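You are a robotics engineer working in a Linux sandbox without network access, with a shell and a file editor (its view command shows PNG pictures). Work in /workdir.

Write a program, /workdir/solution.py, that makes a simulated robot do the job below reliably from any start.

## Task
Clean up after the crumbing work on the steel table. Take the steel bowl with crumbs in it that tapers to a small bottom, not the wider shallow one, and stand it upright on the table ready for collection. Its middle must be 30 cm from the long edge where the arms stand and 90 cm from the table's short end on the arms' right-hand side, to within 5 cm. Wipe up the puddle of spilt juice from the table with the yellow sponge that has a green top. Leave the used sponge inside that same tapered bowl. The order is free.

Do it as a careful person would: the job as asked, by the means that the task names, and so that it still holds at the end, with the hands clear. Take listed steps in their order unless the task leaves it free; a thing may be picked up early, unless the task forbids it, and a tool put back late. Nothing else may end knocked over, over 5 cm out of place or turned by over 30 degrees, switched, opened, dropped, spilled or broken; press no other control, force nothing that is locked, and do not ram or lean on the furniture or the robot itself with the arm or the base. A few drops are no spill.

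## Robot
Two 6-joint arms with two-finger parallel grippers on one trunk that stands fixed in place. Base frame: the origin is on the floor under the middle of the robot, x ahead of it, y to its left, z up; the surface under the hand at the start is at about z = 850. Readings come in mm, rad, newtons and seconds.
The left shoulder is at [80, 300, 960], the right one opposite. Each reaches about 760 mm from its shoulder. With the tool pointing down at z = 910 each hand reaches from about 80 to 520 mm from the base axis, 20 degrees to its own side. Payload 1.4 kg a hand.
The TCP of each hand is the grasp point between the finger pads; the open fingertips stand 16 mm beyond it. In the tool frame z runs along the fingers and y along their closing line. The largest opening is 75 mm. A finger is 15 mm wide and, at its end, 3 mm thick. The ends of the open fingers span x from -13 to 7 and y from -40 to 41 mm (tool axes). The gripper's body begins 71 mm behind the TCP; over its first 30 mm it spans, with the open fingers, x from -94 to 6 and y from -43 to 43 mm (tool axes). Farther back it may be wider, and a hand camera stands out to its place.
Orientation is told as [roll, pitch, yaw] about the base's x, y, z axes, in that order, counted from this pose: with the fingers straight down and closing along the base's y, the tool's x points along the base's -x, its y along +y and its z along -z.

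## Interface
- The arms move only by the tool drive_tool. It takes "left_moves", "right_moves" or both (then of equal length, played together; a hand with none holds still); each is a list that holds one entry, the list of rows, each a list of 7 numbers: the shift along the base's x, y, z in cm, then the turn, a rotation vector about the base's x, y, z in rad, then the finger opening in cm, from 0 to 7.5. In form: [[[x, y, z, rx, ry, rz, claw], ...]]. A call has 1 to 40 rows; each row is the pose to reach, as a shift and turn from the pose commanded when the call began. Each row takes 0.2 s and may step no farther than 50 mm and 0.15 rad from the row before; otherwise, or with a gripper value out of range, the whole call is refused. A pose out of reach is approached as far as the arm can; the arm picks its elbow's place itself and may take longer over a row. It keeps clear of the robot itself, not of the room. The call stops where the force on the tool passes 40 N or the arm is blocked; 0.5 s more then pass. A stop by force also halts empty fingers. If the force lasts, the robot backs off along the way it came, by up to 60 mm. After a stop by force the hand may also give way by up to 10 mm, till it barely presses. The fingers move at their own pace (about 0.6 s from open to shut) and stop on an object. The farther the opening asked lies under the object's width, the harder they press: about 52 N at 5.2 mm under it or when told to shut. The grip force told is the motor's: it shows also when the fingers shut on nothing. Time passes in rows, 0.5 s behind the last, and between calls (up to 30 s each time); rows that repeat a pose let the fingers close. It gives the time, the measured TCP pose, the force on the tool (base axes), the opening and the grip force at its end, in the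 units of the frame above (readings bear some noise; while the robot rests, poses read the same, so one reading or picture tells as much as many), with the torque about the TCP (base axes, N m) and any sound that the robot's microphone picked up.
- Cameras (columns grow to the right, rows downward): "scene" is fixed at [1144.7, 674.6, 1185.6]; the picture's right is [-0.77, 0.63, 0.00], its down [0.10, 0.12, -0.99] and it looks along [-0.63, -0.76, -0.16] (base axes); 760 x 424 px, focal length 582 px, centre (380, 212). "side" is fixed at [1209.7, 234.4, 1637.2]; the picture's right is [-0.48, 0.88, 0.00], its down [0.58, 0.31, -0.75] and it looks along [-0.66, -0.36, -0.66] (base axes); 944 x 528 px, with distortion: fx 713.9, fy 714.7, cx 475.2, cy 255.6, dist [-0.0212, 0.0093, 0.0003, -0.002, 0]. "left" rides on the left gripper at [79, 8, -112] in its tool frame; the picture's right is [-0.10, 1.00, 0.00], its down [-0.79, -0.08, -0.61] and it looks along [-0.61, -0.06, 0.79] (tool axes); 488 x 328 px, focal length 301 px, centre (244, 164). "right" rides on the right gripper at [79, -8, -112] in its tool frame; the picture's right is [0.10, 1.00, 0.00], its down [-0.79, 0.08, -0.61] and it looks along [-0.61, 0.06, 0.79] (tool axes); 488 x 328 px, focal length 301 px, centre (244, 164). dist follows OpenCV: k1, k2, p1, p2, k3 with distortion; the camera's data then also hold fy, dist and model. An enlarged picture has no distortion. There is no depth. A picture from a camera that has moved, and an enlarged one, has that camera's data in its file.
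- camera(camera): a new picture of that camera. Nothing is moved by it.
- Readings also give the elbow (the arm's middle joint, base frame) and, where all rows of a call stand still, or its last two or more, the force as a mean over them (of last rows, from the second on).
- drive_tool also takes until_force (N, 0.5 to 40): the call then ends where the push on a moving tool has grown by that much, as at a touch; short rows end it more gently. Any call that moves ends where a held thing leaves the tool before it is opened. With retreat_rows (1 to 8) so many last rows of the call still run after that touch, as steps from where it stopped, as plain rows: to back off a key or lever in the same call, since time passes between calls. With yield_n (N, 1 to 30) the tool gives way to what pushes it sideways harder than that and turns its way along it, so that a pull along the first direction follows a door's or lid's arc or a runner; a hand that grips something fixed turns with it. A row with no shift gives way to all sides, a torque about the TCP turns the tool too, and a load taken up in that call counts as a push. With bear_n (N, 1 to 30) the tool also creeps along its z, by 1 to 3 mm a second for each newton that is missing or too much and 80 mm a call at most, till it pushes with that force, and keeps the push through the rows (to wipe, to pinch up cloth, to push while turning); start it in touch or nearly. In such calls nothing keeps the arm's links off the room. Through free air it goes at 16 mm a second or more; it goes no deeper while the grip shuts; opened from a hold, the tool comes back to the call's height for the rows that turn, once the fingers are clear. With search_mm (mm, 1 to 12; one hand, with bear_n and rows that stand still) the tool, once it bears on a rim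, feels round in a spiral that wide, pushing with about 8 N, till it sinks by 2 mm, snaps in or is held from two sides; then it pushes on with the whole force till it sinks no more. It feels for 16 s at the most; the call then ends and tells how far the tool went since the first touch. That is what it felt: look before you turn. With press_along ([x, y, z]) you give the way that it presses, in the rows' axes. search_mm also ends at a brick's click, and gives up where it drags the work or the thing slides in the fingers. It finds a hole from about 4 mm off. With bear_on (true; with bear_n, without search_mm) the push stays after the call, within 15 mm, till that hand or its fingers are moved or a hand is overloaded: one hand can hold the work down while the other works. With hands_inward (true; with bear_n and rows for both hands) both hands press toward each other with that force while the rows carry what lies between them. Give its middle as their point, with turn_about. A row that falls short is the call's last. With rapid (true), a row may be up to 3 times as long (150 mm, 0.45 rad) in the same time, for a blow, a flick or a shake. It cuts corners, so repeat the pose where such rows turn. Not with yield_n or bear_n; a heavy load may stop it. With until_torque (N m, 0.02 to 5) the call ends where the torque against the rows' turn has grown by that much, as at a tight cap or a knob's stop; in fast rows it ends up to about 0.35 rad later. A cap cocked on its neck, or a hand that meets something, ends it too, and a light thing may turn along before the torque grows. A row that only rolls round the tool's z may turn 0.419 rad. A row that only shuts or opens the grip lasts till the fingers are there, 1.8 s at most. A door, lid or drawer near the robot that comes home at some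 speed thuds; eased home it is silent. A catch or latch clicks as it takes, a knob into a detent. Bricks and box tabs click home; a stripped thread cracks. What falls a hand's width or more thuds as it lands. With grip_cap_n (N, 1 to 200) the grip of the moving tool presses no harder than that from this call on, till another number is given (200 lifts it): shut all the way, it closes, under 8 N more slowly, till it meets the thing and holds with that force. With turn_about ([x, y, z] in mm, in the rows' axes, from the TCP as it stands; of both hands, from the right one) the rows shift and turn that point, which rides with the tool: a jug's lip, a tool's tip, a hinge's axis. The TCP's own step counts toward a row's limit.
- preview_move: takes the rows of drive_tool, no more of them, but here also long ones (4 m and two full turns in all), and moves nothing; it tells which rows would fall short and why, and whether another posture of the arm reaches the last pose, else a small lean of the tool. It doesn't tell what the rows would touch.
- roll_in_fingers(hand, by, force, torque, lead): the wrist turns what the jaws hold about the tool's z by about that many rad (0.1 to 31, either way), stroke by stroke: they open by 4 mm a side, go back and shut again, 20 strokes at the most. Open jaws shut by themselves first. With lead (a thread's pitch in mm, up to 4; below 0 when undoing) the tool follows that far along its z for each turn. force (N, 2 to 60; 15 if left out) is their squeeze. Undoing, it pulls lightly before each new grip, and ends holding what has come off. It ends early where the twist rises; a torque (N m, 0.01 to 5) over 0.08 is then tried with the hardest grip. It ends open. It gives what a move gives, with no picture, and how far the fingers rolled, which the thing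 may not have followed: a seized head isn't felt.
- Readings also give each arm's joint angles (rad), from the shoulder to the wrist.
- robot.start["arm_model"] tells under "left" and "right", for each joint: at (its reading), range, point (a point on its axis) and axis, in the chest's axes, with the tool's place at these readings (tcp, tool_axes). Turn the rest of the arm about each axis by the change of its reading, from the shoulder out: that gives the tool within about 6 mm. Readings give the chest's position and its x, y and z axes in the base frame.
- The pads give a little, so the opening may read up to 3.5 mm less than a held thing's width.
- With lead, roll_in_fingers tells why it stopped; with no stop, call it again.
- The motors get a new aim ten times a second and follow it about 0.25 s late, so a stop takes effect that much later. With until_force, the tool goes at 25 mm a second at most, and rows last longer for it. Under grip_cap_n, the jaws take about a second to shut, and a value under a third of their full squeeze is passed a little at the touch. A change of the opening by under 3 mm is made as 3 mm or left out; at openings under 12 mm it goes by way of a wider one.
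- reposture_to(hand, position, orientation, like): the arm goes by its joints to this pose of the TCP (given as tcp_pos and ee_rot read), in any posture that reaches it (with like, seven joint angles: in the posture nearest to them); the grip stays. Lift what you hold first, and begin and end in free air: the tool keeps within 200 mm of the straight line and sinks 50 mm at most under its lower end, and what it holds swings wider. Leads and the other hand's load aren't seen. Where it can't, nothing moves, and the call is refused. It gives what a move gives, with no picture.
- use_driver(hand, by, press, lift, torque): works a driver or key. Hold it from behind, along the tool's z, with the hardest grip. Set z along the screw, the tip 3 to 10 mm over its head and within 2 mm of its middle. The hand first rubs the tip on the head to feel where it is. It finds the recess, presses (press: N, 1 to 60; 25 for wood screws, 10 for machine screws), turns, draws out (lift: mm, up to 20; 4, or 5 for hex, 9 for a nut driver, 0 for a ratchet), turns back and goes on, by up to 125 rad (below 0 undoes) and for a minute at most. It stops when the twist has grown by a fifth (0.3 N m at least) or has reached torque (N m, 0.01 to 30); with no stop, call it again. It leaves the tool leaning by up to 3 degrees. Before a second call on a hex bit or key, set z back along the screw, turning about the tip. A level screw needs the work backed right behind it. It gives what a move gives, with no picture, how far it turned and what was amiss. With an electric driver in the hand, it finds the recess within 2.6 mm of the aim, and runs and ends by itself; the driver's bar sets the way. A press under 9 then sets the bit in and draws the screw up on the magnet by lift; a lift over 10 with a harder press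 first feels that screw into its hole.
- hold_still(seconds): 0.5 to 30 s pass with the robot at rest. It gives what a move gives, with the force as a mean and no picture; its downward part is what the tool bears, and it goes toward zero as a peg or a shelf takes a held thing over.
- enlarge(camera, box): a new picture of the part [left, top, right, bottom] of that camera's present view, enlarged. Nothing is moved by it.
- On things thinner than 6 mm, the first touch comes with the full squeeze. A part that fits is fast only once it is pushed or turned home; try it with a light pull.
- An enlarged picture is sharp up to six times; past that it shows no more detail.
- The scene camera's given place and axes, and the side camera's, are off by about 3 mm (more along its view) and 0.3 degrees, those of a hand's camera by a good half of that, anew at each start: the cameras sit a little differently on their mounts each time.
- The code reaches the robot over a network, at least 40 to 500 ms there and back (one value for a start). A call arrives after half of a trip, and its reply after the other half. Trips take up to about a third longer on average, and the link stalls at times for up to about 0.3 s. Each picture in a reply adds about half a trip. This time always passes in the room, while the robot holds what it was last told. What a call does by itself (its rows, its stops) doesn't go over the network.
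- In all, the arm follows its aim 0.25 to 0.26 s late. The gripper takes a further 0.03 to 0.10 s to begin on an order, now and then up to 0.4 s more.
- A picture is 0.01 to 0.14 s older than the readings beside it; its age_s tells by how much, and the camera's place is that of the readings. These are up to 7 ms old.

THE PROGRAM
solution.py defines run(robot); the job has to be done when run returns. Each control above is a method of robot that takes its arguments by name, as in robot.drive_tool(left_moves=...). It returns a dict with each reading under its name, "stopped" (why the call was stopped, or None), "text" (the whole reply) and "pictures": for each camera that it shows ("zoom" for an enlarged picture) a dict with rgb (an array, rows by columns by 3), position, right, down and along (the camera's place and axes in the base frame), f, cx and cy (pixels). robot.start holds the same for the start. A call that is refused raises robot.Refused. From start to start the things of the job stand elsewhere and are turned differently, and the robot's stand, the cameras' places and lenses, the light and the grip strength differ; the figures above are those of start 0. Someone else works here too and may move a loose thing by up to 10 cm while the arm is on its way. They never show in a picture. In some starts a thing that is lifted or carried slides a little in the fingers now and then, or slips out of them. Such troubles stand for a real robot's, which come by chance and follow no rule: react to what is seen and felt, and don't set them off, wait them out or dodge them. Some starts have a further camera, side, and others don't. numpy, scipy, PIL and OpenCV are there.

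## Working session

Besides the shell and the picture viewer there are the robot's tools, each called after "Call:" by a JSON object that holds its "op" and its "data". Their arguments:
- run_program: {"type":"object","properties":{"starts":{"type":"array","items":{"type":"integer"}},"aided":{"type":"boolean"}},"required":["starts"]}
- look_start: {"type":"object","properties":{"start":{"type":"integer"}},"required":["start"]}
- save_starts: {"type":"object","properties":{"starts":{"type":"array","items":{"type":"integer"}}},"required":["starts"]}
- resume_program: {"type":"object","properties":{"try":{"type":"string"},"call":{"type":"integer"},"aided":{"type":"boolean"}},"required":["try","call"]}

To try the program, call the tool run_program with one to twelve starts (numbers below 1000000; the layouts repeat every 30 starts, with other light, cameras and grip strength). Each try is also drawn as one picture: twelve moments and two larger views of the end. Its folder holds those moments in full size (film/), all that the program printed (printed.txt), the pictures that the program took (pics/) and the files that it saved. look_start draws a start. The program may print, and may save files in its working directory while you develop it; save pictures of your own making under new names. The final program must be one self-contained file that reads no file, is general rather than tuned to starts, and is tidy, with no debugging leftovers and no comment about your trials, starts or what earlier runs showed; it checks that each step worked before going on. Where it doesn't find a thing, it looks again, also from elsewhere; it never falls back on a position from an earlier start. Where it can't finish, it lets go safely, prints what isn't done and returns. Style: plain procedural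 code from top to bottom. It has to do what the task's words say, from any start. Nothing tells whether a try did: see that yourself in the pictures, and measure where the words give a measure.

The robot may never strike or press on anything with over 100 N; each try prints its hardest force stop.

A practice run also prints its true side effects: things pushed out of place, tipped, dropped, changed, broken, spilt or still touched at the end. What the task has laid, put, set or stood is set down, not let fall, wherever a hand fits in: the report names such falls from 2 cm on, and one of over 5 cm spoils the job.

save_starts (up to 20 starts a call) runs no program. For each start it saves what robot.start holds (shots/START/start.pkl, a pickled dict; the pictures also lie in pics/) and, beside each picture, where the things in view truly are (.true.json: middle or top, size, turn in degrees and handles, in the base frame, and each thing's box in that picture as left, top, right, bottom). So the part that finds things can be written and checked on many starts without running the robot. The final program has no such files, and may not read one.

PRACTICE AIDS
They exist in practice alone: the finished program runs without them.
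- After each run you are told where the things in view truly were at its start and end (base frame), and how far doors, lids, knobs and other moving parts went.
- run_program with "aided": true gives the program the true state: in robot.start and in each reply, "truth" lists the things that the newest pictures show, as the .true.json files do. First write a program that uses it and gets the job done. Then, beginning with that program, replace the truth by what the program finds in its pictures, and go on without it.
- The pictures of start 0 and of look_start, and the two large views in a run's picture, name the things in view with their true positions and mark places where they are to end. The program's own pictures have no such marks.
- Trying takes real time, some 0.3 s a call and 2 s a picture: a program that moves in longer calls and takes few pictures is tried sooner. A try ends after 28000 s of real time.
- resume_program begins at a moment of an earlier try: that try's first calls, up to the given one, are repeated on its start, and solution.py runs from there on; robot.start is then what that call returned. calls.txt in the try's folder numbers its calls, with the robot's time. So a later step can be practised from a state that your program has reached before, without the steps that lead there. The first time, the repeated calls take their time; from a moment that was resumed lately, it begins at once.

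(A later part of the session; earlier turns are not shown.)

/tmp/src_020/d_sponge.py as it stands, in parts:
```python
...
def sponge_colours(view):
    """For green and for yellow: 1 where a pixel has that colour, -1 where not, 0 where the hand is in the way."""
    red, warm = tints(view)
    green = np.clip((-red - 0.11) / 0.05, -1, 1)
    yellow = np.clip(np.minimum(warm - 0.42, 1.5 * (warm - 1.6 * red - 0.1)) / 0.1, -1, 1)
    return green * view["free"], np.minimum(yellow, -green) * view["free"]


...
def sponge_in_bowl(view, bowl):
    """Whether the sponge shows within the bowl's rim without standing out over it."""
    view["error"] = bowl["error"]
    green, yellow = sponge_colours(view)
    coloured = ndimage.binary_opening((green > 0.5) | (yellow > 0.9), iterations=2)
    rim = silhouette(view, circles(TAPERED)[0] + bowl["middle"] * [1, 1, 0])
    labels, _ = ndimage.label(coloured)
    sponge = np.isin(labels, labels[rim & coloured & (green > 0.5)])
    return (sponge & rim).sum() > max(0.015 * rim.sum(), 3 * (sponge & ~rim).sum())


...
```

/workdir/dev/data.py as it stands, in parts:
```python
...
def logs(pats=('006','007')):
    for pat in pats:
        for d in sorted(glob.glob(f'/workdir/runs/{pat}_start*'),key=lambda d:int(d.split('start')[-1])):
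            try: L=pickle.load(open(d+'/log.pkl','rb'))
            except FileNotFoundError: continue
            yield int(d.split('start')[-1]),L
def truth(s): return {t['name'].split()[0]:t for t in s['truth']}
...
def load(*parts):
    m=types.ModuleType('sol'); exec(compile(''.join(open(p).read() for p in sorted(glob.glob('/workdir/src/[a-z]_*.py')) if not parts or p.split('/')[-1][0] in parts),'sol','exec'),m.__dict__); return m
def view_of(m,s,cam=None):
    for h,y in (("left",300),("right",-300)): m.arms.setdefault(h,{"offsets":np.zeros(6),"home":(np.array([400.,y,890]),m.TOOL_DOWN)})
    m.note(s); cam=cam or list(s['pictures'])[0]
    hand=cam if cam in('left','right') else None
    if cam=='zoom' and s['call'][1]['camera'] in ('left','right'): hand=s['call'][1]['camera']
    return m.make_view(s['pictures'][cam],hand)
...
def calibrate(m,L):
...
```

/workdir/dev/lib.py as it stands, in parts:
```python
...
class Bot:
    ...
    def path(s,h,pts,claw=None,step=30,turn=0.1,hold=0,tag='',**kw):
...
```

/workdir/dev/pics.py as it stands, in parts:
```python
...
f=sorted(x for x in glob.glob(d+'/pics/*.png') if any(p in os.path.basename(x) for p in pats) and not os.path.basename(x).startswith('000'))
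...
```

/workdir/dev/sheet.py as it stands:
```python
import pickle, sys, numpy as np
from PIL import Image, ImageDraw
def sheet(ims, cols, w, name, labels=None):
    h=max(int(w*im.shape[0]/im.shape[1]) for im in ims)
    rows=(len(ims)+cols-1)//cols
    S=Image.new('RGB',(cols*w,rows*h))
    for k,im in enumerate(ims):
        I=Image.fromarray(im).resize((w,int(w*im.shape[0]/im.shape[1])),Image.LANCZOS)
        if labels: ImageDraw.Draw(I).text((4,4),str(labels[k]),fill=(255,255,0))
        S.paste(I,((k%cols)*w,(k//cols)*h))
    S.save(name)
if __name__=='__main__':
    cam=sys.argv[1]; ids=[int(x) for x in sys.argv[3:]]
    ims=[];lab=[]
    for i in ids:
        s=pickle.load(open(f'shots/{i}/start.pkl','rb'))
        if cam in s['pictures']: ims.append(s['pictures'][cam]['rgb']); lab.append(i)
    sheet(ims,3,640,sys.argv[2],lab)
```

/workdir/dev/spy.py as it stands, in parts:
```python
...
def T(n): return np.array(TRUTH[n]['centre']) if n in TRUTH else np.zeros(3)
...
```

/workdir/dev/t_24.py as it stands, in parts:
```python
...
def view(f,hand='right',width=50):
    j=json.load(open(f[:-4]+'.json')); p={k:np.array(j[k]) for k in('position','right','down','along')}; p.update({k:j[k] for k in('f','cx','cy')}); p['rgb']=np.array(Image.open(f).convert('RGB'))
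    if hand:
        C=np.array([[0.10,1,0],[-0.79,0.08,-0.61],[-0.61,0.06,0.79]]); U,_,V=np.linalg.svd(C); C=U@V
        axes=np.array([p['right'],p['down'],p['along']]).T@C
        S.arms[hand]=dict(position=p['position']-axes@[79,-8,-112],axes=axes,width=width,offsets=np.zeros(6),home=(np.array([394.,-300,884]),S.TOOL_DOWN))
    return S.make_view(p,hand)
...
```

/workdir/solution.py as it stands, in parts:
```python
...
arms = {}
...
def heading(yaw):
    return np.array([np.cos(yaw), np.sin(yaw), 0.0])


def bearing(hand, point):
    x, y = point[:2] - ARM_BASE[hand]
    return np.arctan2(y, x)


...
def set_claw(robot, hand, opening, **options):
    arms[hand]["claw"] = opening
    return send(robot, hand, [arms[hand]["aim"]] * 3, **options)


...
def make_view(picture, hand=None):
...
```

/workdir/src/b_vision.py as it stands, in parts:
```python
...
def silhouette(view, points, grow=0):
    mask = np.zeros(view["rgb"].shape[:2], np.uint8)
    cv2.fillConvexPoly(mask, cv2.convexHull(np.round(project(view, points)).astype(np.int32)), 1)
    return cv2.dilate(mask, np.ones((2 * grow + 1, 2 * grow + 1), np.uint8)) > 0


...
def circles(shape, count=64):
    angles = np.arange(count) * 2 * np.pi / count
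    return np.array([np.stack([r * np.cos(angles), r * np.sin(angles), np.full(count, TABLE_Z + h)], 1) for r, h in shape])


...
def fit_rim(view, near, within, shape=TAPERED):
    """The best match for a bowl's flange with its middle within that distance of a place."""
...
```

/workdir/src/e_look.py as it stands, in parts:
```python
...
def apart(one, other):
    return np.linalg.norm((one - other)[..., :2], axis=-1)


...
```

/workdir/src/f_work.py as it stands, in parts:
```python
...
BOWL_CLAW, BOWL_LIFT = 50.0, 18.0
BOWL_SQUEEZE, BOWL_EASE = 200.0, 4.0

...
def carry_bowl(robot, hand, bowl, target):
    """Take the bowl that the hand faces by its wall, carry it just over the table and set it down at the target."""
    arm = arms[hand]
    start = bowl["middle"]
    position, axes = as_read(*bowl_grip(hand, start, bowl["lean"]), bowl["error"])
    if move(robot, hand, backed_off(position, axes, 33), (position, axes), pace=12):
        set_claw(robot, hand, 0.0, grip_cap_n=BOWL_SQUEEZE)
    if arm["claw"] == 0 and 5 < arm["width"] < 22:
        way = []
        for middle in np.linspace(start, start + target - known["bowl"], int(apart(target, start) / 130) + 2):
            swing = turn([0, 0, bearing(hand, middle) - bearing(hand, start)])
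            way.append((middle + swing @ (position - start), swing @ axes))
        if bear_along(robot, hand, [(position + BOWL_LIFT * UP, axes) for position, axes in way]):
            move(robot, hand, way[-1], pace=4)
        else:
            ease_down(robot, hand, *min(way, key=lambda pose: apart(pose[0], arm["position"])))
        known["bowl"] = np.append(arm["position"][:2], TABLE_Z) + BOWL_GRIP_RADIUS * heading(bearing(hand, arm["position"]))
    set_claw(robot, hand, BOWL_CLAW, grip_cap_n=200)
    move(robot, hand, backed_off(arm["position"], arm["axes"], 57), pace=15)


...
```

```bash
cd /workdir; cat src/b_vision.py src/c_table.py
```

```text
# Cameras. A view's error is six numbers: how far its pivot truly lies from where it is read, and
# how far it is truly turned about that pivot. A hand camera's pivot is the TCP.

HAND_SLACK = np.array([4.0, 4.0, 4.0, 0.02, 0.02, 0.02])
FIXED_SLACK = np.array([3.0, 3.0, 3.0, 0.005, 0.005, 0.005])
JOINT_SLACK = np.array([0.02, 0.04, 0.045, 0.06, 0.03, 0.04])
chance = np.random.default_rng(0)


def pose_error(hand, position, axes, offsets):
    joints = joints_of(hand, position, axes)
    (position, axes), (true_position, true_axes) = pose_of(hand, joints), pose_of(hand, joints + offsets)
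    return np.r_[true_position - position, turn_between(axes, true_axes)]


def joint_error(view, offsets):
    """The error of a hand's view if the joints are that far off, the TCP reading nearly true in the home pose."""
    at_home = pose_error(view["hand"], *arms[view["hand"]]["home"], offsets)
    return pose_error(view["hand"], view["pivot"], view["axes"], offsets) - np.r_[0.8 * at_home[:3], 0, 0, 0]


def make_view(picture, hand=None):
    view = dict(picture, error=np.zeros(6), hand=hand, free=np.ones(picture["rgb"].shape[:2], bool),
                slack=HAND_SLACK if hand else FIXED_SLACK, blur=4.0 if hand else max(2.0, picture["f"] / 500),
                pivot=arms[hand]["position"] if hand else np.array(picture["position"]))
    if hand:
        view["axes"] = arms[hand]["axes"]
        gap = arms[hand]["width"] / 2
        finger = np.array([(x, gap + y, z) for x, y, z in [
            (-14, -2, 18), (9, -2, 18), (-14, 5, 18), (9, 5, 18), (9, -2, -60), (9, 27, -45), (9, 29, -72),
            (-94, -2, -55), (-94, 14, -55), (-45, -2, -18)]])
        body = np.array([(x, y, z) for x in (-94, 8) for y in (-70, 70) for z in (-58, -85)])
        for part in (finger, finger * [1, -1, 1], body):
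            view["free"] &= ~silhouette(view, view["pivot"] + part @ view["axes"].T, 3)
        view["error"] = joint_error(view, arms[hand]["offsets"])
    return view


def project(view, points, error=None):
    """Array coordinates (column, row) of points; with a stack of errors, points is a stack of sets."""
    error = view["error"] if error is None else error
    if np.any(error):
        points = view["pivot"] + (points - view["pivot"] - error[..., None, :3]) @ turn(error[..., 3:])
    seen = (points - view["position"]) @ np.array([view["right"], view["down"], view["along"]]).T
    depth = np.maximum(seen[..., 2], 1e-3)
    x, y = np.clip(seen[..., 0] / depth, -9, 9), np.clip(seen[..., 1] / depth, -9, 9)
    if "dist" in view:
        k1, k2, p1, p2, k3 = view["dist"]
        r = x * x + y * y
        bend = 1 + r * (k1 + r * (k2 + r * k3))
        x, y = x * bend + 2 * p1 * x * y + p2 * (r + 2 * x * x), y * bend + p1 * (r + 2 * y * y) + 2 * p2 * x * y
    pixels = np.stack([view["cx"] - 0.5 + view["f"] * x, view["cy"] - 0.5 + view.get("fy", view["f"]) * y], -1)
    return np.clip(pixels, -8000, 8000)


def eye(view):
    return view["pivot"] + view["error"][:3] + turn(view["error"][3:]) @ (view["position"] - view["pivot"])


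def unproject(view, pixels, height):
    """Where the rays through these pixels meet the level plane at that height."""
    lens = np.array([[view["f"], 0, view["cx"] - 0.5], [0, view.get("fy", view["f"]), view["cy"] - 0.5], [0, 0, 1]])
    bend = np.array(view.get("dist", np.zeros(5)))
    flat = cv2.undistortPoints(np.array(pixels, float).reshape(-1, 1, 2), lens, bend)[:, 0]
    rays = (flat[:, :1] * view["right"] + flat[:, 1:] * view["down"] + view["along"]) @ turn(view["error"][3:]).T
    return eye(view) + rays * (height - eye(view)[2]) / np.minimum(rays[:, 2:], -1e-3)


def sample(image, pixels):
    """Bilinear values of an image at pixels, zero outside it."""
    flat = pixels.reshape(-1, 2).astype(np.float32)
    padded = np.zeros((-(-len(flat) // 1000) * 1000, 2), np.float32)
    padded[:len(flat)] = flat
    values = cv2.remap(image.astype(np.float32, copy=False), padded.reshape(-1, 1000, 2), None, cv2.INTER_LINEAR)
    return values.reshape(len(padded), -1)[:len(flat)].reshape(pixels.shape[:-1] + image.shape[2:])


def silhouette(view, points, grow=0):
    mask = np.zeros(view["rgb"].shape[:2], np.uint8)
    cv2.fillConvexPoly(mask, cv2.convexHull(np.round(project(view, points)).astype(np.int32)), 1)
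    return cv2.dilate(mask, np.ones((2 * grow + 1, 2 * grow + 1), np.uint8)) > 0


def edge_field(view, blur):
    """Edge strength (0 to 1) times the doubled angle of the edge, so that its polarity drops out."""
    fields = view.setdefault("edges", {})
    if not fields:
        shade = cv2.GaussianBlur(np.log(view["rgb"].astype(np.float32) + 12), (0, 0), 0.8)
        gy, gx = np.gradient(shade, axis=(0, 1))
        doubled = np.dstack([(gx * gx - gy * gy).mean(2), (2 * gx * gy).mean(2)])
        size = np.sqrt(np.linalg.norm(doubled, axis=2)) + 1e-6
        floor = 0.012 + 2 * np.percentile(size, 30)
        strength = (size / np.hypot(cv2.dilate(size, np.ones((3, 3), np.uint8)), floor)) ** 3 * view["free"]
        fields[0] = doubled * (strength / size**2)[..., None].astype(np.float32)
    if blur not in fields:
        fields[blur] = cv2.GaussianBlur(fields[0], (0, 0), blur) * np.sqrt(1 + blur**2)
    return fields[blur]


def edge_support(view, outline, blur):
    """How well each point of outlines (pixels, on the last but one axis) lies along an edge."""
    along = np.gradient(outline, axis=-2)
    x, y = along[..., 0], along[..., 1]
    field = sample(edge_field(view, blur), outline)
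    return (field[..., 0] * (y * y - x * x) - field[..., 1] * 2 * x * y) / (x * x + y * y + 1e-9)


def climb(score, start, spread, rounds=8, count=300):
    """Maximise a score of many parameter sets at once by drawing them ever closer round the best."""
    best, middle, scatter = start, start, spread if np.ndim(spread) == 2 else np.diag(np.square(spread))
    for _ in range(rounds):
        tries = np.vstack([best, chance.multivariate_normal(middle, scatter, count, check_valid="ignore")])
        top = tries[np.argsort(-score(tries))[:count // 8]]
        scatter = 0.25 * scatter + 0.75 * (top - middle).T @ (top - middle) / len(top)
        best, middle = top[0], top.mean(0)
    return best, scatter


# The bowls

RIM_RADIUS, RIM_HEIGHT, MOUTH_RADIUS = 104.0, 60.5, 92.0
TAPERED = [(RIM_RADIUS, RIM_HEIGHT), (MOUTH_RADIUS, RIM_HEIGHT)]
SHALLOW = [(115.3, 50.5), (107.0, 50.5)]


def circles(shape, count=64):
    angles = np.arange(count) * 2 * np.pi / count
    return np.array([np.stack([r * np.cos(angles), r * np.sin(angles), np.full(count, TABLE_Z + h)], 1) for r, h in shape])


def guess_error(view, guess):
    """A guess is x and y of a thing, then what is to be added to the view's error in height and attitude."""
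    zero = np.zeros(guess.shape[:-1] + (1,))
    return view["error"] + np.concatenate([zero, zero, guess[..., 2:5], zero], -1)


def rim_pixels(view, guesses, shape, count):
    points = circles(shape, count).reshape(-1, 3) + guesses[:, None, :3] * [1, 1, 0]
    return project(view, points, guess_error(view, guesses)).reshape(len(guesses), len(shape), count, 2)


def rim_score(view, guesses, shape, blur, count):
    support = edge_support(view, rim_pixels(view, guesses, shape, count), blur).mean((1, 2))
    return support - 0.006 * np.square(guesses[:, 2:] / view["slack"][2:5]).sum(1)


def rim_guesses(view, low, high, shape, apart, number):
    """The most likely guesses for a bowl with its middle between the corners low and high."""
    count = int(np.clip(np.prod(np.subtract(high, low)) / (3 if view["hand"] else 12), 4000, 60000))
    guesses = np.hstack([chance.uniform(low, high, (count, 2)), chance.normal(0, view["slack"][2:5], (count, 3))])
    parts = np.array_split(guesses, count // 4000)
    scores = np.concatenate([rim_score(view, part, shape, view["blur"], 24) for part in parts])
    best = []
    for _ in range(number):
        best.append(guesses[np.argmax(scores)])
        scores[np.linalg.norm(guesses[:, :2] - best[-1][:2], axis=1) < apart] = -9
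    return best


def fit_rim(view, near, within, shape=TAPERED):
    """The best match for a bowl's flange with its middle within that distance of a place."""
    def score(guesses, blur, count):
        return rim_score(view, guesses, shape, blur, count) - (np.abs(guesses[:, :2] - near[:2]).max(1) > within + 10)

    found = []
    for guess in rim_guesses(view, near[:2] - within, near[:2] + within, shape, 12, 10):
        scatter = np.r_[8, 8, view["slack"][2:5] * 0.5]
        for blur in (view["blur"], view["blur"] / 2, 0):
            guess, scatter = climb(lambda tries: score(tries, blur, 48), guess, scatter, 6, 200)
            scatter = scatter * 3
        found.append(guess)
    guess = found[np.argmax(score(np.array(found), 0, 160))]
    guess, _ = climb(lambda tries: score(tries, 0, 160), guess, np.r_[1, 1, view["slack"][2:5] * 0.15])
    pixels = rim_pixels(view, guess[None], shape, 160)[0]
    visible = sample(view["free"], pixels) > 0.5
    return {"middle": np.append(guess[:2], TABLE_Z), "error": guess_error(view, guess),
            "match": edge_support(view, pixels, 0)[visible].sum() / max(visible.sum(), 0.55 * visible.size)}


# The table

def find_edge(view, axis, inside, outside, span):
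    """The first long straight edge of the table top on the way from inside to outside along a base axis.

    It is sought over a span of the other axis. Gives the view, the axis and the pixels of its ends, or None.
    """
    run = np.linspace(*span, 120)
    places = np.arange(inside, outside, -1.5)
    slopes = np.linspace(-0.18, 0.18, 91) if view["hand"] else np.linspace(-0.04, 0.04, 33)
    lines = np.full((len(places), len(slopes), len(run), 3), TABLE_Z)
    lines[..., axis] = places[:, None, None] + slopes[:, None] * (run - run.mean())
    lines[..., 1 - axis] = run
    pixels = project(view, lines)
    length = np.linalg.norm(np.gradient(pixels, axis=2), axis=3) * (sample(view["free"], pixels) > 0.9)
    evidence = edge_support(view, pixels, 0) * length
    support = evidence.sum(2) / np.maximum(length.sum(2), 130)
    strong = np.flatnonzero(support.max(1) > (0.33 if view["hand"] else 0.25))
    if len(strong) == 0:
        return None
    near = support[strong[0]:strong[0] + 8]
    place, slope = np.unravel_index(np.argmax(near), near.shape)
    share = np.cumsum(np.maximum(evidence[strong[0] + place, slope], 0))
    return view, axis, pixels[strong[0] + place, slope, np.searchsorted(share, share[-1] * np.array([0.1, 0.9]))]


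def edge_place(edge):
    view, axis, pixels = edge
    return np.median(unproject(view, np.linspace(*pixels, 3), TABLE_Z)[:, axis])


def agreeing(edges):
    """The largest group among several sightings of one edge that put it in about the same place."""
    edges = [edge for edge in edges if edge]
    groups = [[other for other in edges if abs(edge_place(other) - edge_place(edge)) < 50] for edge in edges]
    return max(groups, key=len, default=[])


def fit_corner(edges):
    """The table's near right corner and its yaw, fitted along with the arms' joint offsets and each view's own error.

    A view that doesn't square with the others is left out.
    """
    views = list({id(view): view for view, _, _ in edges}.values())

    def misfit(guess):
        corner, gaps = np.append(guess[:2], TABLE_Z), [guess[2:3] / 0.02, guess[3:]]
        offsets = dict(zip(arms, guess[3:15].reshape(2, 6) * JOINT_SLACK))
        for view, error in zip(views, guess[15:].reshape(-1, 6)):
            view["error"] = error * FIXED_SLACK + (joint_error(view, offsets[view["hand"]]) if view["hand"] else 0)
        for view, axis, pixels in edges:
            normal = np.cross(corner - eye(view), heading(guess[2] + (1 - axis) * np.pi / 2))
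            rays = unproject(view, pixels, TABLE_Z) - eye(view)
            gaps.append(view["f"] * (rays @ normal) / np.linalg.norm(rays, axis=1) / np.linalg.norm(normal))
        return np.concatenate(gaps)

    rough = [np.median([edge_place(edge) for edge in edges if edge[1] == axis]) for axis in (0, 1)]
    first_guess = np.r_[rough, np.zeros(13 + 6 * len(views))]
    fit = optimize.least_squares(misfit, first_guess, loss="soft_l1", f_scale=2.0, x_scale="jac")
    strain = np.linalg.norm(fit.x[15:].reshape(-1, 6), axis=1)
    others = [edge for edge in edges if edge[0] is not views[np.argmax(strain)]]
    if strain.max() > 2.2 and all(sum(edge[1] == axis for edge in others) > 1 for axis in (0, 1)):
        return fit_corner(others)
    for arm, offsets in zip(arms.values(), fit.x[3:15].reshape(2, 6)):
        arm["offsets"] = offsets * JOINT_SLACK
    return np.append(fit.x[:2], TABLE_Z), fit.x[2]
```

```bash
cd /workdir; cat src/e_look.py; ls dev; cat dev/build.sh; cat dev/t_24.py; cat dev/odd.py; cat dev/pics.py; ls runs | tail -50
```

```text
# Finding things

REACH_LOW, REACH_HIGH = np.array([200.0, -750.0]), np.array([900.0, 750.0])
TRAVEL_Z = 985.0
NO_POINTS = np.zeros((0, 3))
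fixed_views = {}
known = {}


def apart(one, other):
    return np.linalg.norm((one - other)[..., :2], axis=-1)


def look(robot, camera):
    picture = robot.camera(camera=camera)["pictures"][camera]
    return make_view(picture, camera if camera in arms else None)


def look_closely(robot, camera, point, radius):
    """An enlarged picture of a fixed camera round a point, or None if the point is out of its view."""
    view = fixed_views[camera]
    size, middle = np.array(view["rgb"].shape[1::-1]), project(view, point)
    if np.any(middle < 0) or np.any(middle > size):
        return None
    half = np.minimum(size / size[0] * radius * view["f"] / np.linalg.norm(point - eye(view)), size / 2)
    middle = np.clip(middle, half, size - half)
    box = np.r_[middle - half, middle + half].round().astype(int).tolist()
    return make_view(robot.enlarge(camera=camera, box=box)["pictures"]["zoom"])


def raised(hand, position, axes, height):
    """The pose lifted to that height, and drawn in as far as the arm needs for it."""
    position = np.append(position[:2], max(position[2], height))
    for _ in range(30):
        if joints_of(hand, position, axes)[2] > JOINT_LOW[2]:
            break
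        position = position - 5 * heading(bearing(hand, position))
    return position, axes


def travel(robot, hand, position, axes, height=TRAVEL_Z):
    """Go to a pose by way of the free air over the things on the table."""
    arm = arms[hand]
    way = []
    if arm["position"][2] < height - 15:
        way.append(raised(hand, arm["position"], arm["axes"], height))
    if not arm["aim known"]:
        if way:
            move(robot, hand, way.pop())
        find_aim(robot, hand)
    if position[2] < height - 15:
        way.append(raised(hand, position, axes, height))
    return move(robot, hand, *way, (position, axes), pace=45)


def park(robot, hand):
    position = np.array([280.0, 1.4 * ARM_BASE[hand][1], 995.0])
    if apart(arms[hand]["position"], position) > 20:
        travel(robot, hand, position, TOOL_DOWN)


def use(robot, hand):
    """Get the other hand out of this one's way."""
    park(robot, "left" if hand == "right" else "right")


def look_over(robot, hand, point):
    """A hand's view of a point, taken from above and with the point just off the fingertips."""
    use(robot, hand)
    yaw = bearing(hand, point)
    for lean in np.radians(np.arange(20, 52, 2)):
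        axes = tool_axes(yaw, lean)
        lens = axes @ [79, 0, -112]
        position = point - lens - (1000 + lens[2] - point[2]) * np.tan(lean + 0.45) * heading(yaw)
        position[2] = 1000
        if reaches(hand, position, axes):
            travel(robot, hand, position, axes)
            break
    return look(robot, hand)


def nearer_hand(point):
    return min(ARM_BASE, key=lambda hand: stretch(hand, point))


def search_views(robot, likely=()):
    """Ever more views of the table: from the fixed cameras, then from the hands, beginning at the likely points."""
    for camera in fixed_views:
        fixed_views[camera] = look(robot, camera)
        yield camera, fixed_views[camera]
    sweep = [np.array([x, y, TABLE_Z]) for y in (-150, -400, 150, 400) for x in (420, 620)]
    for point in [*likely, *sweep]:
        hand = nearer_hand(point)
        yield hand, look_over(robot, hand, point)


def measure_table(robot):
    """Find the table's near edge and its right end, and from them the goal for the bowl."""
    fronts = [find_edge(look(robot, camera), 0, 480, 170, (-600, 550)) for camera in fixed_views]
    for hand, base in ARM_BASE.items():
        fronts.append(find_edge(look(robot, hand), 0, 480, 170, 1.4 * base[1] + np.array([-200, 200])))
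    fronts, ends = agreeing(fronts), []
    if not fronts:
        return
    near = known["edge"] = np.median([edge_place(edge) for edge in fronts])
    for back, y, yaw in ((70, -680, -0.45), (100, -745, -0.1), (100, -620, -0.1), (90, -720, -0.8), (50, -560, -0.45)):
        travel(robot, "right", *raised("right", np.array([near - back, y, 975]), tool_axes(yaw, 0.47), 975))
        ends.append(find_edge(look(robot, "right"), 1, y + 150, y - 300, (near + 10, near + 420)))
    park(robot, "right")
    ends = agreeing(ends)
    for end in ends:
        fronts.append(find_edge(end[0], 0, near + 70, near - 70, edge_place(end) + np.array([20, 300])))
    if ends:
        corner, yaw = fit_corner(ends + [edge for edge in fronts if edge])
        known["edge"], known["goal"] = corner[0], corner + turn([0, 0, yaw]) @ [GOAL_FROM_EDGE, GOAL_FROM_END, 0]


def tapered_bowl(view, near, within):
    """The middle of the tapered bowl near a place; None if there is none, or if the shallow bowl fits better."""
    if view:
        bowl = fit_rim(view, near, within)
        if bowl["match"] > (0.38 if view["hand"] else 0.27):
            if bowl["match"] > fit_rim(view, bowl["middle"], 60 if view["hand"] else 110, SHALLOW)["match"]:
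                return bowl["middle"]
    return None


def watch_bowl(robot):
    """The middle of the tapered bowl as a fixed camera sees it near its last known place, or None."""
    for camera in fixed_views:
        middle = tapered_bowl(look_closely(robot, camera, known["bowl"] + 40 * UP, 240), known["bowl"], 125)
        if middle is not None:
            return middle
    return None


def likely_rims(view, shape, number):
    """Fits of a bowl's flange, best first, anywhere in a fixed camera's view or in the middle of a hand's."""
    if view["hand"]:
        return [fit_rim(view, unproject(view, [view["cx"], view["cy"] - 40], TABLE_Z + RIM_HEIGHT)[0], 150, shape)]
    fits = [fit_rim(view, guess, 50, shape) for guess in rim_guesses(view, REACH_LOW, REACH_HIGH, shape, 110, number)]
    return sorted(fits, key=lambda fit: -fit["match"])


def locate_bowl(robot):
    """Search the table for the tapered bowl; False if it is nowhere to be seen."""
    for camera, view in search_views(robot, [known["bowl"]] if "bowl" in known else []):
        for fit in likely_rims(view, TAPERED, 5)[:3]:
            closer = view if view["hand"] else look_closely(robot, camera, fit["middle"] + 40 * UP, 170)
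            middle = tapered_bowl(closer, fit["middle"], 50)
            if middle is not None:
                known["bowl"] = middle
                return True
    return False


def locate_shallow_bowl(robot):
    """Search the table for the shallow bowl, in order to keep off it."""
    other = bowl_body(known["bowl"])
    for camera, view in search_views(robot, [known["bowl"] + (0, y, 0) for y in (-380, 380)]):
        view["free"] &= ~silhouette(view, other, 3)
        best = likely_rims(view, SHALLOW, 12)[0]
        closer = None if view["hand"] else look_closely(robot, camera, best["middle"] + 40 * UP, 200)
        if closer:
            closer["free"] &= ~silhouette(closer, other, 3)
            best = fit_rim(closer, best["middle"], 130, SHALLOW)
        if best["match"] > (0.34 if view["hand"] else 0.24):
            known["shallow"] = best["middle"]
            return


def bowl_bodies():
    return [bowl_body(known[name], shape) for name, shape in (("bowl", TAPERED), ("shallow", SHALLOW)) if name in known]


def locate_sponge(robot):
    """Search the table for the sponge; False if it is nowhere to be seen."""
    for camera, view in search_views(robot, [known["sponge"]["middle"]] if "sponge" in known else []):
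        sponge = find_sponge(view, (known["edge"] - 40, REACH_LOW[1]), REACH_HIGH)
        if sponge and camera in fixed_views:
            view = look_closely(robot, camera, sponge["middle"] + 15 * UP, 170)
            sponge = view and find_sponge(view, sponge["middle"][:2] - 80, sponge["middle"][:2] + 80)
        if sponge:
            known["sponge"] = sponge
            return True
    return False


def largest_puddle(view):
    return max(find_juice(view, (known["edge"] + 35, -600), (800, 600), bowl_bodies(), 250), key=len, default=None)


def locate_puddle(robot):
    """Search for the puddle, also on the side of the bowl that the fixed cameras can't see, and note its points."""
    hand = nearer_hand(known["bowl"])
    for _, view in search_views(robot, [known["bowl"] - 130 * heading(bearing(hand, known["bowl"]))]):
        glimpse = largest_puddle(view)
        if glimpse is not None:
            points = largest_puddle(look_over(robot, nearer_hand(glimpse.mean(0)), glimpse.mean(0)))
            if points is not None:
                known["puddle"] = known["juice"] = points
                return


def wet_points(robot, hand):
    """The juice that the hand sees in and round the puddle's place."""
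    puddle = known["puddle"]
    view = look_over(robot, hand, puddle.mean(0))
    low, high = np.maximum(puddle.min(0)[:2] - 70, (known["edge"] + 35, -np.inf)), puddle.max(0)[:2] + 70
    return np.vstack([NO_POINTS, *find_juice(view, low, high, bowl_bodies(), 40)])
__pycache__
again.py
build.sh
collect.py
collect2.py
data.py
drop.py
ed.py
exp1.py
fr.py
half.py
kin.py
lib.py
meas.py
miss.py
mkviews.py
odd.py
ov.py
peek.py
pics.py
sheet.py
shift.py
spy.py
stress.py
summ.py
t_24.py
t_cal.py
t_cal2.py
t_cal3.py
t_cal4.py
t_cal5.py
t_cal6.py
t_clut.py
t_col.py
t_dist.py
t_edge.py
t_face.py
t_face2.py
t_face3.py
t_face4.py
t_goal.py
t_goal2.py
t_goal3.py
t_goal4.py
t_goal5.py
t_juice.py
t_place.py
t_plan.py
t_rim.py
t_rim2.py
t_sh.py
t_sh2.py
t_sh3.py
t_sp.py
t_sp2.py
tr.sh
v_tag.py
#!/bin/bash
cd /workdir; (cat src/[a-z]_*.py dev/spy.py; echo "HIDE=${1:-True}"; [ -n "$2" ] && cat $2) > solution.py; python -c "import solution"
import sys,json,glob,re,numpy as np
sys.path.insert(0,'/workdir')
import solution as S
from PIL import Image
def view(f,hand='right',width=50):
    j=json.load(open(f[:-4]+'.json')); p={k:np.array(j[k]) for k in('position','right','down','along')}; p.update({k:j[k] for k in('f','cx','cy')}); p['rgb']=np.array(Image.open(f).convert('RGB'))
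    if hand:
        C=np.array([[0.10,1,0],[-0.79,0.08,-0.61],[-0.61,0.06,0.79]]); U,_,V=np.linalg.svd(C); C=U@V
        axes=np.array([p['right'],p['down'],p['along']]).T@C
        S.arms[hand]=dict(position=p['position']-axes@[79,-8,-112],axes=axes,width=width,offsets=np.zeros(6),home=(np.array([394.,-300,884]),S.TOOL_DOWN))
    return S.make_view(p,hand)
np.set_printoptions(precision=1,suppress=True)
d='/workdir/runs/023_start24/pics/'
for n in('037_zoom','045_zoom','048_zoom'):
    r=S.fit_rim(view(d+n+'.png',None),np.array([683.,-222,850]),125); print(n,r['middle'],r['match'])
v=view(d+'038_right.png')
for w in(25,25,25,100):
    r=S.fit_rim(v,np.array([683.,-222,850]),w); print('038 within',w,r['middle'],round(r['match'],2))
import pickle
m=[float(x) for f in glob.glob('/workdir/runs/0[12]*_start*/trace.txt') for l in open(f) if 'face_bowl' in l for x in re.findall(r'match=([\d.]+)',l)]
print(len(m),np.percentile(m,[0,1,5,50]).round(2).tolist(),sum(x<0.36 for x in m))
# anomalies and margins of dev runs
import glob,re,sys,numpy as np
def vec(s): return np.array([float(x) for x in s.split()])[:2]
for pat in sys.argv[1:]:
  for d in sorted(glob.glob(f'/workdir/runs/{pat}_start*'),key=lambda d:int(d.split('start')[-1])):
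    L=open(d+'/trace.txt').read().split('\n'); fm=[];odd=[];fe=[];prev=None
    for l in L:
        if 'measure_table' in l: g=vec(re.search(r'goal=\[(.*?)\]',l)[1]); tg=vec(re.search(r'true \[(.*?)\]',l)[1])
        elif 'face_bowl' in l and 'middle' in l:
            fm.append(float(re.search(r'match=([\d.]+)',l)[1])); t=vec(re.search(r'true \[(.*?)\]',l)[1]); fe.append(int(np.linalg.norm(vec(re.search(r'middle=\[(.*?)\]',l)[1])-t)))
            if 'watched=None' in l: odd.append('unwatched')
        elif 'False' in l and 'stowed=False' not in l or '!' in l or ('face_bowl' in l): odd.append(re.sub(r' +',' ',l)[:60])
        elif 'bowl_shift' in l and '[0. 0. 0.]' not in l: odd.append(re.sub(r' +',' ',l)[:50])
        if 'locate_bowl' in l: t0=vec(re.search(r'true \[(.*?)\]',l)[1]); odd+=['relocate']*(prev is not None); prev=t0
    F=[np.linalg.norm(np.array([float(x) for x in re.search(r'F\[(.*?)\]',l)[1].split()])) for l in open(d+'/moves.txt')]
    print(d.split('_start')[-1],'goal',(g-tg).round(),'final',np.linalg.norm(t-tg).round(),'match',min(fm),'fit',fe,'Fmax',round(max(F)),odd)
import sys,glob,os; sys.path.insert(0,'/workdir/dev')
from sheet import sheet
from PIL import Image; import numpy as np
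d=sys.argv[1]; cols=int(sys.argv[2]); w=int(sys.argv[3]); pats=sys.argv[4:] or ['']
f=sorted(x for x in glob.glob(d+'/pics/*.png') if any(p in os.path.basename(x) for p in pats) and not os.path.basename(x).startswith('000'))
g=float(os.environ.get('G',1.4))
sheet([np.clip(np.array(Image.open(x).convert('RGB'))*g,0,255).astype(np.uint8) for x in f],cols,w,'/workdir/view/a.png',[os.path.basename(x) for x in f])
021_start167
021_start199
022_start180
022_start184
022_start187
022_start191
023_start20
023_start21
023_start22
023_start23
023_start24
023_start25
023_start26
023_start27
023_start28
023_start29
024_start214
024_start229
024_start24
024_start54
024_start57
024_start84
025_start600
025_start602
025_start604
025_start607
025_start609
025_start611
025_start614
025_start616
025_start619
025_start621
025_start624
025_start627
026_start600
027_start600
028_start607
029_start607
030_start607
031_start607
032_start607
033_start600
034_start607
035_start607
036_start607
037_start607
038_start139
038_start187
038_start600
038_start607
```

```bash
cd /workdir; cat dev/spy.py; cat dev/v_tag.py; cat dev/t_face4.py; ls runs/024_start24 runs/025_start600 runs/025_start600/pics
```

```text
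# ---- development wrapper ----
import pickle as _pk, time as _tm, sys as _sy
LOG=[]; TRUTH={}; MOVES=[]
np.set_printoptions(precision=1,suppress=True,linewidth=200)
def where():
    f=_sy._getframe(2); n=[]
    while f:
        if f.f_code.co_name not in ('g','w','run','job','<module>','look','look_closely','<listcomp>','send','_run') and f.f_globals is globals(): n.append(f.f_code.co_name)
        f=f.f_back
    return '<'.join(n[:3])
class Spy:
    def __init__(s,r,hide=False):
        s._r=r; s.Refused=r.Refused; s.start=dict(r.start); s.last=dict(r.start); s.n=0
        if hide and 'pictures' in r.start: s.start['pictures']={k:v for k,v in r.start['pictures'].items() if k!='side'}
        if r.start.get('pictures'): LOG.append(('start',dict(r.start)))
        s._t(r.start)
    def _t(s,r):
        for t in r.get('truth') or []: TRUTH[t['name'].split()[0]]=t
    def __getattr__(s,n):
        f=getattr(s._r,n)
        def g(**k):
            r=f(**k); s.last.update(r); s._t(r); s.n+=1
            if r.get('pictures'): LOG.append((where(),dict(s.last,truth=list(TRUTH.values()),call=(n,k),n=s.n)))
            if 'time' in r and 'left_tcp_pos' in r:
                h='left' if 'left_moves' in k or k.get('hand')=='left' else 'right'
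                MOVES.append(f"{s.n} t{r['time']:.1f} {where()} {h} {np.array(r[h+'_tcp_pos'])} rot{np.degrees(r[h+'_ee_rot'])} F{np.array(r[h+'_contact_force'])} w{r[h+'_width']} g{r[h+'_gripper_force']}")
            extra=[l for l in r['text'].split('\n') if not l.startswith(('left_','right_','chest','time','taken','stops so far')) and 'joints allow' not in l and 'f, cx' not in l]
            if r['stopped'] or extra: print('   !',s.n,n,where(),r['stopped'],str(extra)[:200])
            return r
        return g
def savelog():
    for t,s in LOG:
        for p in s['pictures'].values():
            for k in [k for k in p if k not in ('rgb','position','right','down','along','f','cx','cy','fy','dist','age_s')]: del p[k]
    _pk.dump(LOG,open('log.pkl','wb'))
def T(n): return np.array(TRUTH[n]['centre']) if n in TRUTH else np.zeros(3)
def brief(x):
    if isinstance(x,dict): return '{'+' '.join(f'{k}={brief(np.r_[v[2],np.degrees(v[3:5])] if k=="error" else np.degrees(v) if k in("yaw","lean") else v)}' for k,v in x.items() if k not in('grip','width','height'))+'}'
    if isinstance(x,np.ndarray): return str(x[:2] if x.shape==(3,) and x[2]==850 else x) if x.ndim<2 else f'{len(x)}pts@{x.mean(0)[:2] if len(x) else 0}'
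    if isinstance(x,(float,np.floating)): return f'{x:.2f}'
    if isinstance(x,(tuple,list)): return '('+','.join(brief(v) for v in x)+')'
    return str(x)
def trace(name,extra=lambda *a:''):
    f=globals()[name]
    def w(*a,**k):
        r=f(*a,**k); print(f'{SPY[0].n} t{SPY[0].last.get("time",0):.0f}',name,*[x for x in a if isinstance(x,str)],brief(r),extra(*a)); return r
    globals()[name]=w
SPY=[]
def tb(*a): return f"true {T('tapered')[:2]} tilt {TRUTH.get('tapered',{}).get('tilt')}" if TRUTH else ''
def ts(*a): return f"true {T('sponge')}" if TRUTH else ''
def kb(*n): return ' '.join(f'{k}={brief(known.get(k))}' for k in n)
def traces():
    trace('measure_table',lambda *a: kb('edge','goal')+(f" true {T('large')[:2]-(311,170)+(300,900)}" if TRUTH else ''))
    for n in ('locate_bowl','face_bowl'): trace(n,lambda *a: kb('bowl','stowed')+' '+tb())
    for n in ('locate_sponge','take_sponge'): trace(n,lambda *a: kb('sponge')+' '+ts())
    trace('locate_shallow_bowl',lambda *a: kb('shallow')+(f" true {T('large')[:2]}" if TRUTH else ''))
    trace('wet_points',lambda *a: 'true %s'%(T('large')[:2]-(311,170)+(197,652))); trace('bowl_shift',tb); trace('sponge_between_fingers'); trace('watch_bowl',tb)
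    for n in ('locate_puddle',): trace(n,lambda *a: kb('juice') if len(known['juice']) else 'dry')
    for n in ('choose_spot','wipe','hand_over','set_sponge_at'): trace(n)
    trace('bear_along',lambda r,h,p: f"miss {arms[h]['position']-p[-1][0]} sag {np.degrees(arms[h]['sag'])} w{arms[h]['width']}")
_run=run
def run(robot):
    import io,contextlib
    robot=Spy(robot,HIDE); SPY.append(robot); traces(); t0=_tm.process_time(); out=io.StringIO()
    try:
        with contextlib.redirect_stdout(out): _run(robot)
    finally:
        savelog(); open('moves.txt','w').write('\n'.join(MOVES)); open('trace.txt','w').write(out.getvalue())
        print(out.getvalue().split('\n')[-2],f'cpu {_tm.process_time()-t0:.0f}s stops',out.getvalue().count('   !'))
from data import *
# python v_tag.py cols width gain tagpattern runs...
cols,w,g,pat=int(sys.argv[1]),int(sys.argv[2]),float(sys.argv[3]),sys.argv[4]
ims=[];lab=[]
for st,L in logs(sys.argv[5:]):
    for t,s in L:
        if re.search(pat,t+':'+list(s['pictures'])[0]): ims.append(bright(pic(s)['rgb'],g)); lab.append(f"{st} #{s.get('n')} {t[:28]}")
sheet(ims,cols,w,'/workdir/view/a.png',lab)
from data import *
m=load(); rng=np.random.default_rng(1); B,S=pickle.load(open('/tmp/views.pkl','rb')); D=[]
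for st,n,v,t in B:
    v['slack']=m.HAND_SLACK; f=m.fit_rim(v,t+rng.uniform(75,110)*m.heading(rng.uniform(0,6.3)),40)
    if m.apart(f['middle'],t)>15: D.append(f['match'])
print(np.percentile(D,[10,50,90,97,100])*100)
runs/024_start24:
calls.txt
film
film.png
log.pkl
moves.txt
pics
printed.txt
solution.py
trace.txt

runs/025_start600:
calls.txt
film
film.png
pics
printed.txt
solution.py

runs/025_start600/pics:
000_left.json
000_left.png
000_right.json
000_right.png
000_scene.json
000_scene.png
000_side.json
000_side.png
008_scene.json
008_scene.png
009_side.json
009_side.png
010_left.json
010_left.png
011_right.json
011_right.png
013_right.json
013_right.png
016_right.json
016_right.png
018_right.json
018_right.png
021_right.json
021_right.png
023_right.json
023_right.png
026_scene.json
026_scene.png
027_zoom.json
027_zoom.png
028_scene.json
028_scene.png
029_scene.json
029_scene.png
030_side.json
030_side.png
032_right.json
032_right.png
033_scene.json
033_scene.png
034_zoom.json
034_zoom.png
037_right.json
037_right.png
038_zoom.json
038_zoom.png
053_right.json
053_right.png
054_zoom.json
054_zoom.png
057_right.json
057_right.png
059_right.json
059_right.png
062_right.json
062_right.png
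064_right.json
064_right.png
066_right.json
066_right.png
069_zoom.json
069_zoom.png
082_zoom.json
082_zoom.png
084_zoom.json
084_zoom.png
090_right.json
090_right.png
093_right.json
093_right.png
094_zoom.json
094_zoom.png
096_right.json
096_right.png
097_zoom.json
097_zoom.png
114_left.json
114_left.png
115_zoom.json
115_zoom.png
117_left.json
117_left.png
118_zoom.json
118_zoom.png
125_left.json
125_left.png
126_zoom.json
126_zoom.png
129_left.json
129_left.png
130_zoom.json
130_zoom.png
144_left.json
144_left.png
145_zoom.json
145_zoom.png
148_zoom.json
148_zoom.png
149_scene.json
149_scene.png
150_side.json
150_side.png
152_right.json
152_right.png
154_right.json
154_right.png
156_right.json
156_right.png
158_right.json
158_right.png
161_right.json
161_right.png
164_left.json
164_left.png
166_left.json
166_left.png
168_left.json
168_left.png
171_left.json
171_left.png
```

```bash
cd /workdir; cat dev/data.py; cat dev/mkviews.py; ls -la /tmp/*.pkl; ls runs/*/log.pkl | wc -l
```

```text
import pickle,glob,re,sys,numpy as np
sys.path.insert(0,'/workdir/dev')
from sheet import sheet
def logs(pats=('006','007')):
    for pat in pats:
        for d in sorted(glob.glob(f'/workdir/runs/{pat}_start*'),key=lambda d:int(d.split('start')[-1])):
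            try: L=pickle.load(open(d+'/log.pkl','rb'))
            except FileNotFoundError: continue
            yield int(d.split('start')[-1]),L
def truth(s): return {t['name'].split()[0]:t for t in s['truth']}
def pic(s): return list(s['pictures'].values())[0]
def get(L,tag): return [s for t,s in L if t==tag]
def table(L):
    b=truth(L[0][1])['large']['centre']; return b[0]-311,b[1]-170
def bright(im,g=1.4): return np.clip(im*g,0,255).astype(np.uint8)
import types,time,cv2
def load(*parts):
    m=types.ModuleType('sol'); exec(compile(''.join(open(p).read() for p in sorted(glob.glob('/workdir/src/[a-z]_*.py')) if not parts or p.split('/')[-1][0] in parts),'sol','exec'),m.__dict__); return m
def view_of(m,s,cam=None):
    for h,y in (("left",300),("right",-300)): m.arms.setdefault(h,{"offsets":np.zeros(6),"home":(np.array([400.,y,890]),m.TOOL_DOWN)})
    m.note(s); cam=cam or list(s['pictures'])[0]
    hand=cam if cam in('left','right') else None
    if cam=='zoom' and s['call'][1]['camera'] in ('left','right'): hand=s['call'][1]['camera']
    return m.make_view(s['pictures'][cam],hand)
def dots(im,px,c=(255,0,0),k=1):
    for u,v in np.reshape(px,(-1,2)):
        if 0<=u*k<im.shape[1] and 0<=v*k<im.shape[0]: cv2.circle(im,(int((u+.5)*k),int((v+.5)*k)),1,c,-1)
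np.set_printoptions(precision=1,suppress=True,linewidth=200)
def calibrate(m,L):
    m.arms.clear(); view_of(m,L[0][1],'left')
    for a in m.arms.values(): a['home']=(a['position'],a['axes'])
    E,R=table(L); ed=[]; ends=[]
    for tag,s in L:
        if tag.startswith('measure_table') or tag in ('park','scene','corner1','corner2'):
            v=view_of(m,s); y=v['pivot'][1]
            if not v['hand']: ed.append(m.find_edge(v,0,480,170,(-600,550)))
            elif y>-500: ed.append(m.find_edge(v,0,480,170,y+np.array([-200,200])))
            else: ends.append(m.find_edge(v,1,y+150,y-300,(E+10,E+420)))
    ed=m.agreeing(ed); ends=m.agreeing(ends)
    ed+=[m.find_edge(e[0],0,E+70,E-70,m.edge_place(e)+np.array([20,300])) for e in ends]
    return m.fit_corner(ends+[e for e in ed if e])
from data import *
m=load(); B=[];S=[]
for st,L in logs(sys.argv[1:]):
    calibrate(m,L)
    for tag,s in L:
        cam=list(s['pictures'])[0]
        if cam in('left','right') and tag!='start':
            v=view_of(m,s); v['error']=m.joint_error(v,m.arms[cam]['offsets']); T=truth(s)
            if tag.startswith('face_bowl') or tag=='bpre': B.append((st,s.get('n'),v,np.array(T['tapered']['centre'])))
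            if tag.startswith(('take_sponge','sponge_between')) or tag in('sview','spre'): S.append((st,s.get('n'),v,T['sponge'],tag))
pickle.dump((B,S),open('/tmp/views.pkl','wb')); print(len(B),len(S))
-rw-r--r-- 1 agent agent  92452106 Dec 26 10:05 /tmp/cal.pkl
-rw-r--r-- 1 agent agent 167456751 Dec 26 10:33 /tmp/cal5.pkl
-rw-r--r-- 1 agent agent  59065361 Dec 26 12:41 /tmp/g3.pkl
-rw-r--r-- 1 agent agent 137837682 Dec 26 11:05 /tmp/views.pkl
131
```

```bash
cd /workdir/dev; cat > t_in.py <<'EOF'
from data import *
from scipy import ndimage
m=load(); rows=[]
def shares(view,bowl):
    view["error"] = bowl["error"]
    green, yellow = m.sponge_colours(view)
    rim = m.silhouette(view, m.circles(m.TAPERED)[0] + bowl["middle"] * [1, 1, 0])
    coloured = ndimage.binary_opening((green > 0.5) | (yellow > 0.9), iterations=2)
    labels,n = ndimage.label(coloured)
    best=0;out=0
    for k in range(1,n+1):
        a=((labels==k)&rim).sum()
        if a>best: best=a; out=((labels==k)&~rim).sum()
    return best/rim.sum(), out/rim.sum(), (coloured&rim&(green>0.5)).sum()/rim.sum()
if __name__=='__main__':
  for st,L in logs(sys.argv[1:]):
    try: calibrate(m,L)
    except Exception as e: continue
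    for tag,s in L:
        cam=list(s['pictures'])[0]
        if cam in('left','right') and tag.startswith('face_bowl'):
            v=view_of(m,s); T=truth(s)
            if 'tapered' not in T or 'sponge' not in T: continue
            t=np.array(T['tapered']['centre']); sp=np.array(T['sponge']['centre'])
            b=m.fit_rim(v,t,25)
            if b['match']<0.3: continue
            rows.append((st,s['n'],m.apart(t,sp)<60,m.sponge_in_bowl(v,b),*shares(v,b)))
  pickle.dump(rows,open('/tmp/in_%s.pkl'%sys.argv[1],'wb'))
  R=np.array(rows,float)
  for flag in(0,1):
    r=R[R[:,2]==flag]; print('inside' if flag else 'empty',len(r),'said',r[:,3].sum(),'blob',np.percentile(r[:,4]*100,[0,1,5,50,95,99,100]),'green',np.percentile(r[:,6]*100,[0,5,50,100]))
  print(R[(R[:,2]==0)&(R[:,4]>0.01)]*[1,1,1,1,100,100,100])
EOF
ls /workdir/runs/*/log.pkl | sed 's/.*runs.//; s/_.*//' | uniq -c | tr '\n' ' '
(OMP_NUM_THREADS=1 timeout 550 python t_in.py 015 016 017 018 > /tmp/a.txt 2>&1 & OMP_NUM_THREADS=1 timeout 550 python t_in.py 019 020 021 022 024 > /tmp/b.txt 2>&1; wait); cat /tmp/a.txt /tmp/b.txt
```

```text
      1 002       1 003       1 004       6 006      12 007       1 008       4 009       8 010       8 011       4 012       3 013       6 014      12 015       6 016      10 017      10 018       8 019       8 020       8 021       4 022       6 024       4 038 empty 67 said 0.0 blob [0. 0. 0. 0. 0. 0. 0.] green [0. 0. 0. 0.]
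inside 82 said 82.0 blob [13.7 17.6 18.9 21.5 24.5 26.5 28.2] green [13.7 18.8 21.4 26.4]
[]
empty 87 said 0.0 blob [0. 0. 0. 0. 0. 0. 0.] green [0. 0. 0. 0.]
inside 127 said 127.0 blob [15.9 17.1 18.5 22.2 27.4 37.  40.1] green [ 5.1 18.4 22.1 34.2]
[]
```

```bash
cd /workdir; python - <<'EOF'
import re
p='src/d_sponge.py'; s=open(p).read()
s=s.replace("labels[rim & coloured & (green > 0.5)])","labels[rim & coloured])").replace("max(0.015 * rim.sum(),","max(0.04 * rim.sum(),")
open(p,'w').write(s)
p='src/f_work.py'; s=open(p).read()
s=s.replace("BOWL_SQUEEZE, BOWL_EASE = 200.0, 4.0","BOWL_EASE, NO_CAP = 4.0, 200.0").replace("set_claw(robot, hand, 0.0, grip_cap_n=BOWL_SQUEEZE)","set_claw(robot, hand, 0.0, grip_cap_n=NO_CAP)").replace("grip_cap_n=200)","grip_cap_n=NO_CAP)")
open(p,'w').write(s)
EOF
cat src/[a-z]_*.py > solution.py
cat > dev/t_600.py <<'EOF'
import sys,json,numpy as np
sys.path.insert(0,'/workdir'); sys.path.insert(0,'/workdir/dev')
import solution as S
from PIL import Image
from scipy import ndimage
def view(f,hand,width=50):
    j=json.load(open(f[:-4]+'.json')); p={k:np.array(j[k]) for k in('position','right','down','along')}; p.update({k:j[k] for k in('f','cx','cy')}); p['rgb']=np.array(Image.open(f).convert('RGB'))
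    s=1 if hand=='right' else -1
    C=np.array([[0.10*s,1,0],[-0.79,0.08*s,-0.61],[-0.61,0.06*s,0.79]]); U,_,V=np.linalg.svd(C); C=U@V
    axes=np.array([p['right'],p['down'],p['along']]).T@C
    S.arms[hand]=dict(position=p['position']-axes@[79,-8*s,-112],axes=axes,width=width,offsets=np.zeros(6),home=(np.array([394.,-300*s,884]),S.TOOL_DOWN))
    return S.make_view(p,hand)
np.set_printoptions(precision=1,suppress=True)
for d,names in (('025_start600',['037_right','053_right','093_right','096_right','114_left','117_left','125_left','129_left','144_left']),):
  for n in names:
    h=n.split('_')[1]; v=view(f'/workdir/runs/{d}/pics/{n}.png',h); a=S.arms[h]
    near=a['position']+150*S.heading(S.bearing(h,a['position']))
    b=S.fit_rim(v,near,40); r=S.sponge_in_bowl(v,b)
    g,y=S.sponge_colours(v); rim=S.silhouette(v,S.circles(S.TAPERED)[0]+b['middle']*[1,1,0]); c=ndimage.binary_opening((g>0.5)|(y>0.9),iterations=2)
    print(n,b['middle'],round(b['match'],2),r,(c&rim).sum()/rim.sum())
EOF
python dev/t_600.py; G=1.3 python dev/pics.py runs/025_start600 3 480 093_right 096_right 114_left 117_left 125_left 129_left 144_left
```

```text
037_right [ 716.4 -159.2  850. ] 0.44 False 0.0
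053_right [ 613.7 -326.6  850. ] 0.43 False 0.0
093_right [ 616.4 -333.2  850. ] 0.46 True 0.2443713308818786
096_right [ 617.2 -334.5  850. ] 0.46 True 0.2570042057586542
114_left [ 602.7 -237.6  850. ] 0.16 True 0.4503316681680452
117_left [ 602.7 -245.7  850. ] 0.21 True 0.3761179598743051
125_left [ 640.7 -253.   850. ] 0.39 True 0.1362048894062864
129_left [ 571.  -229.9  850. ] 0.18 True 0.2208736739704452
144_left [653.8 132.8 850. ] 0.15 True 0.22084643288996372
```

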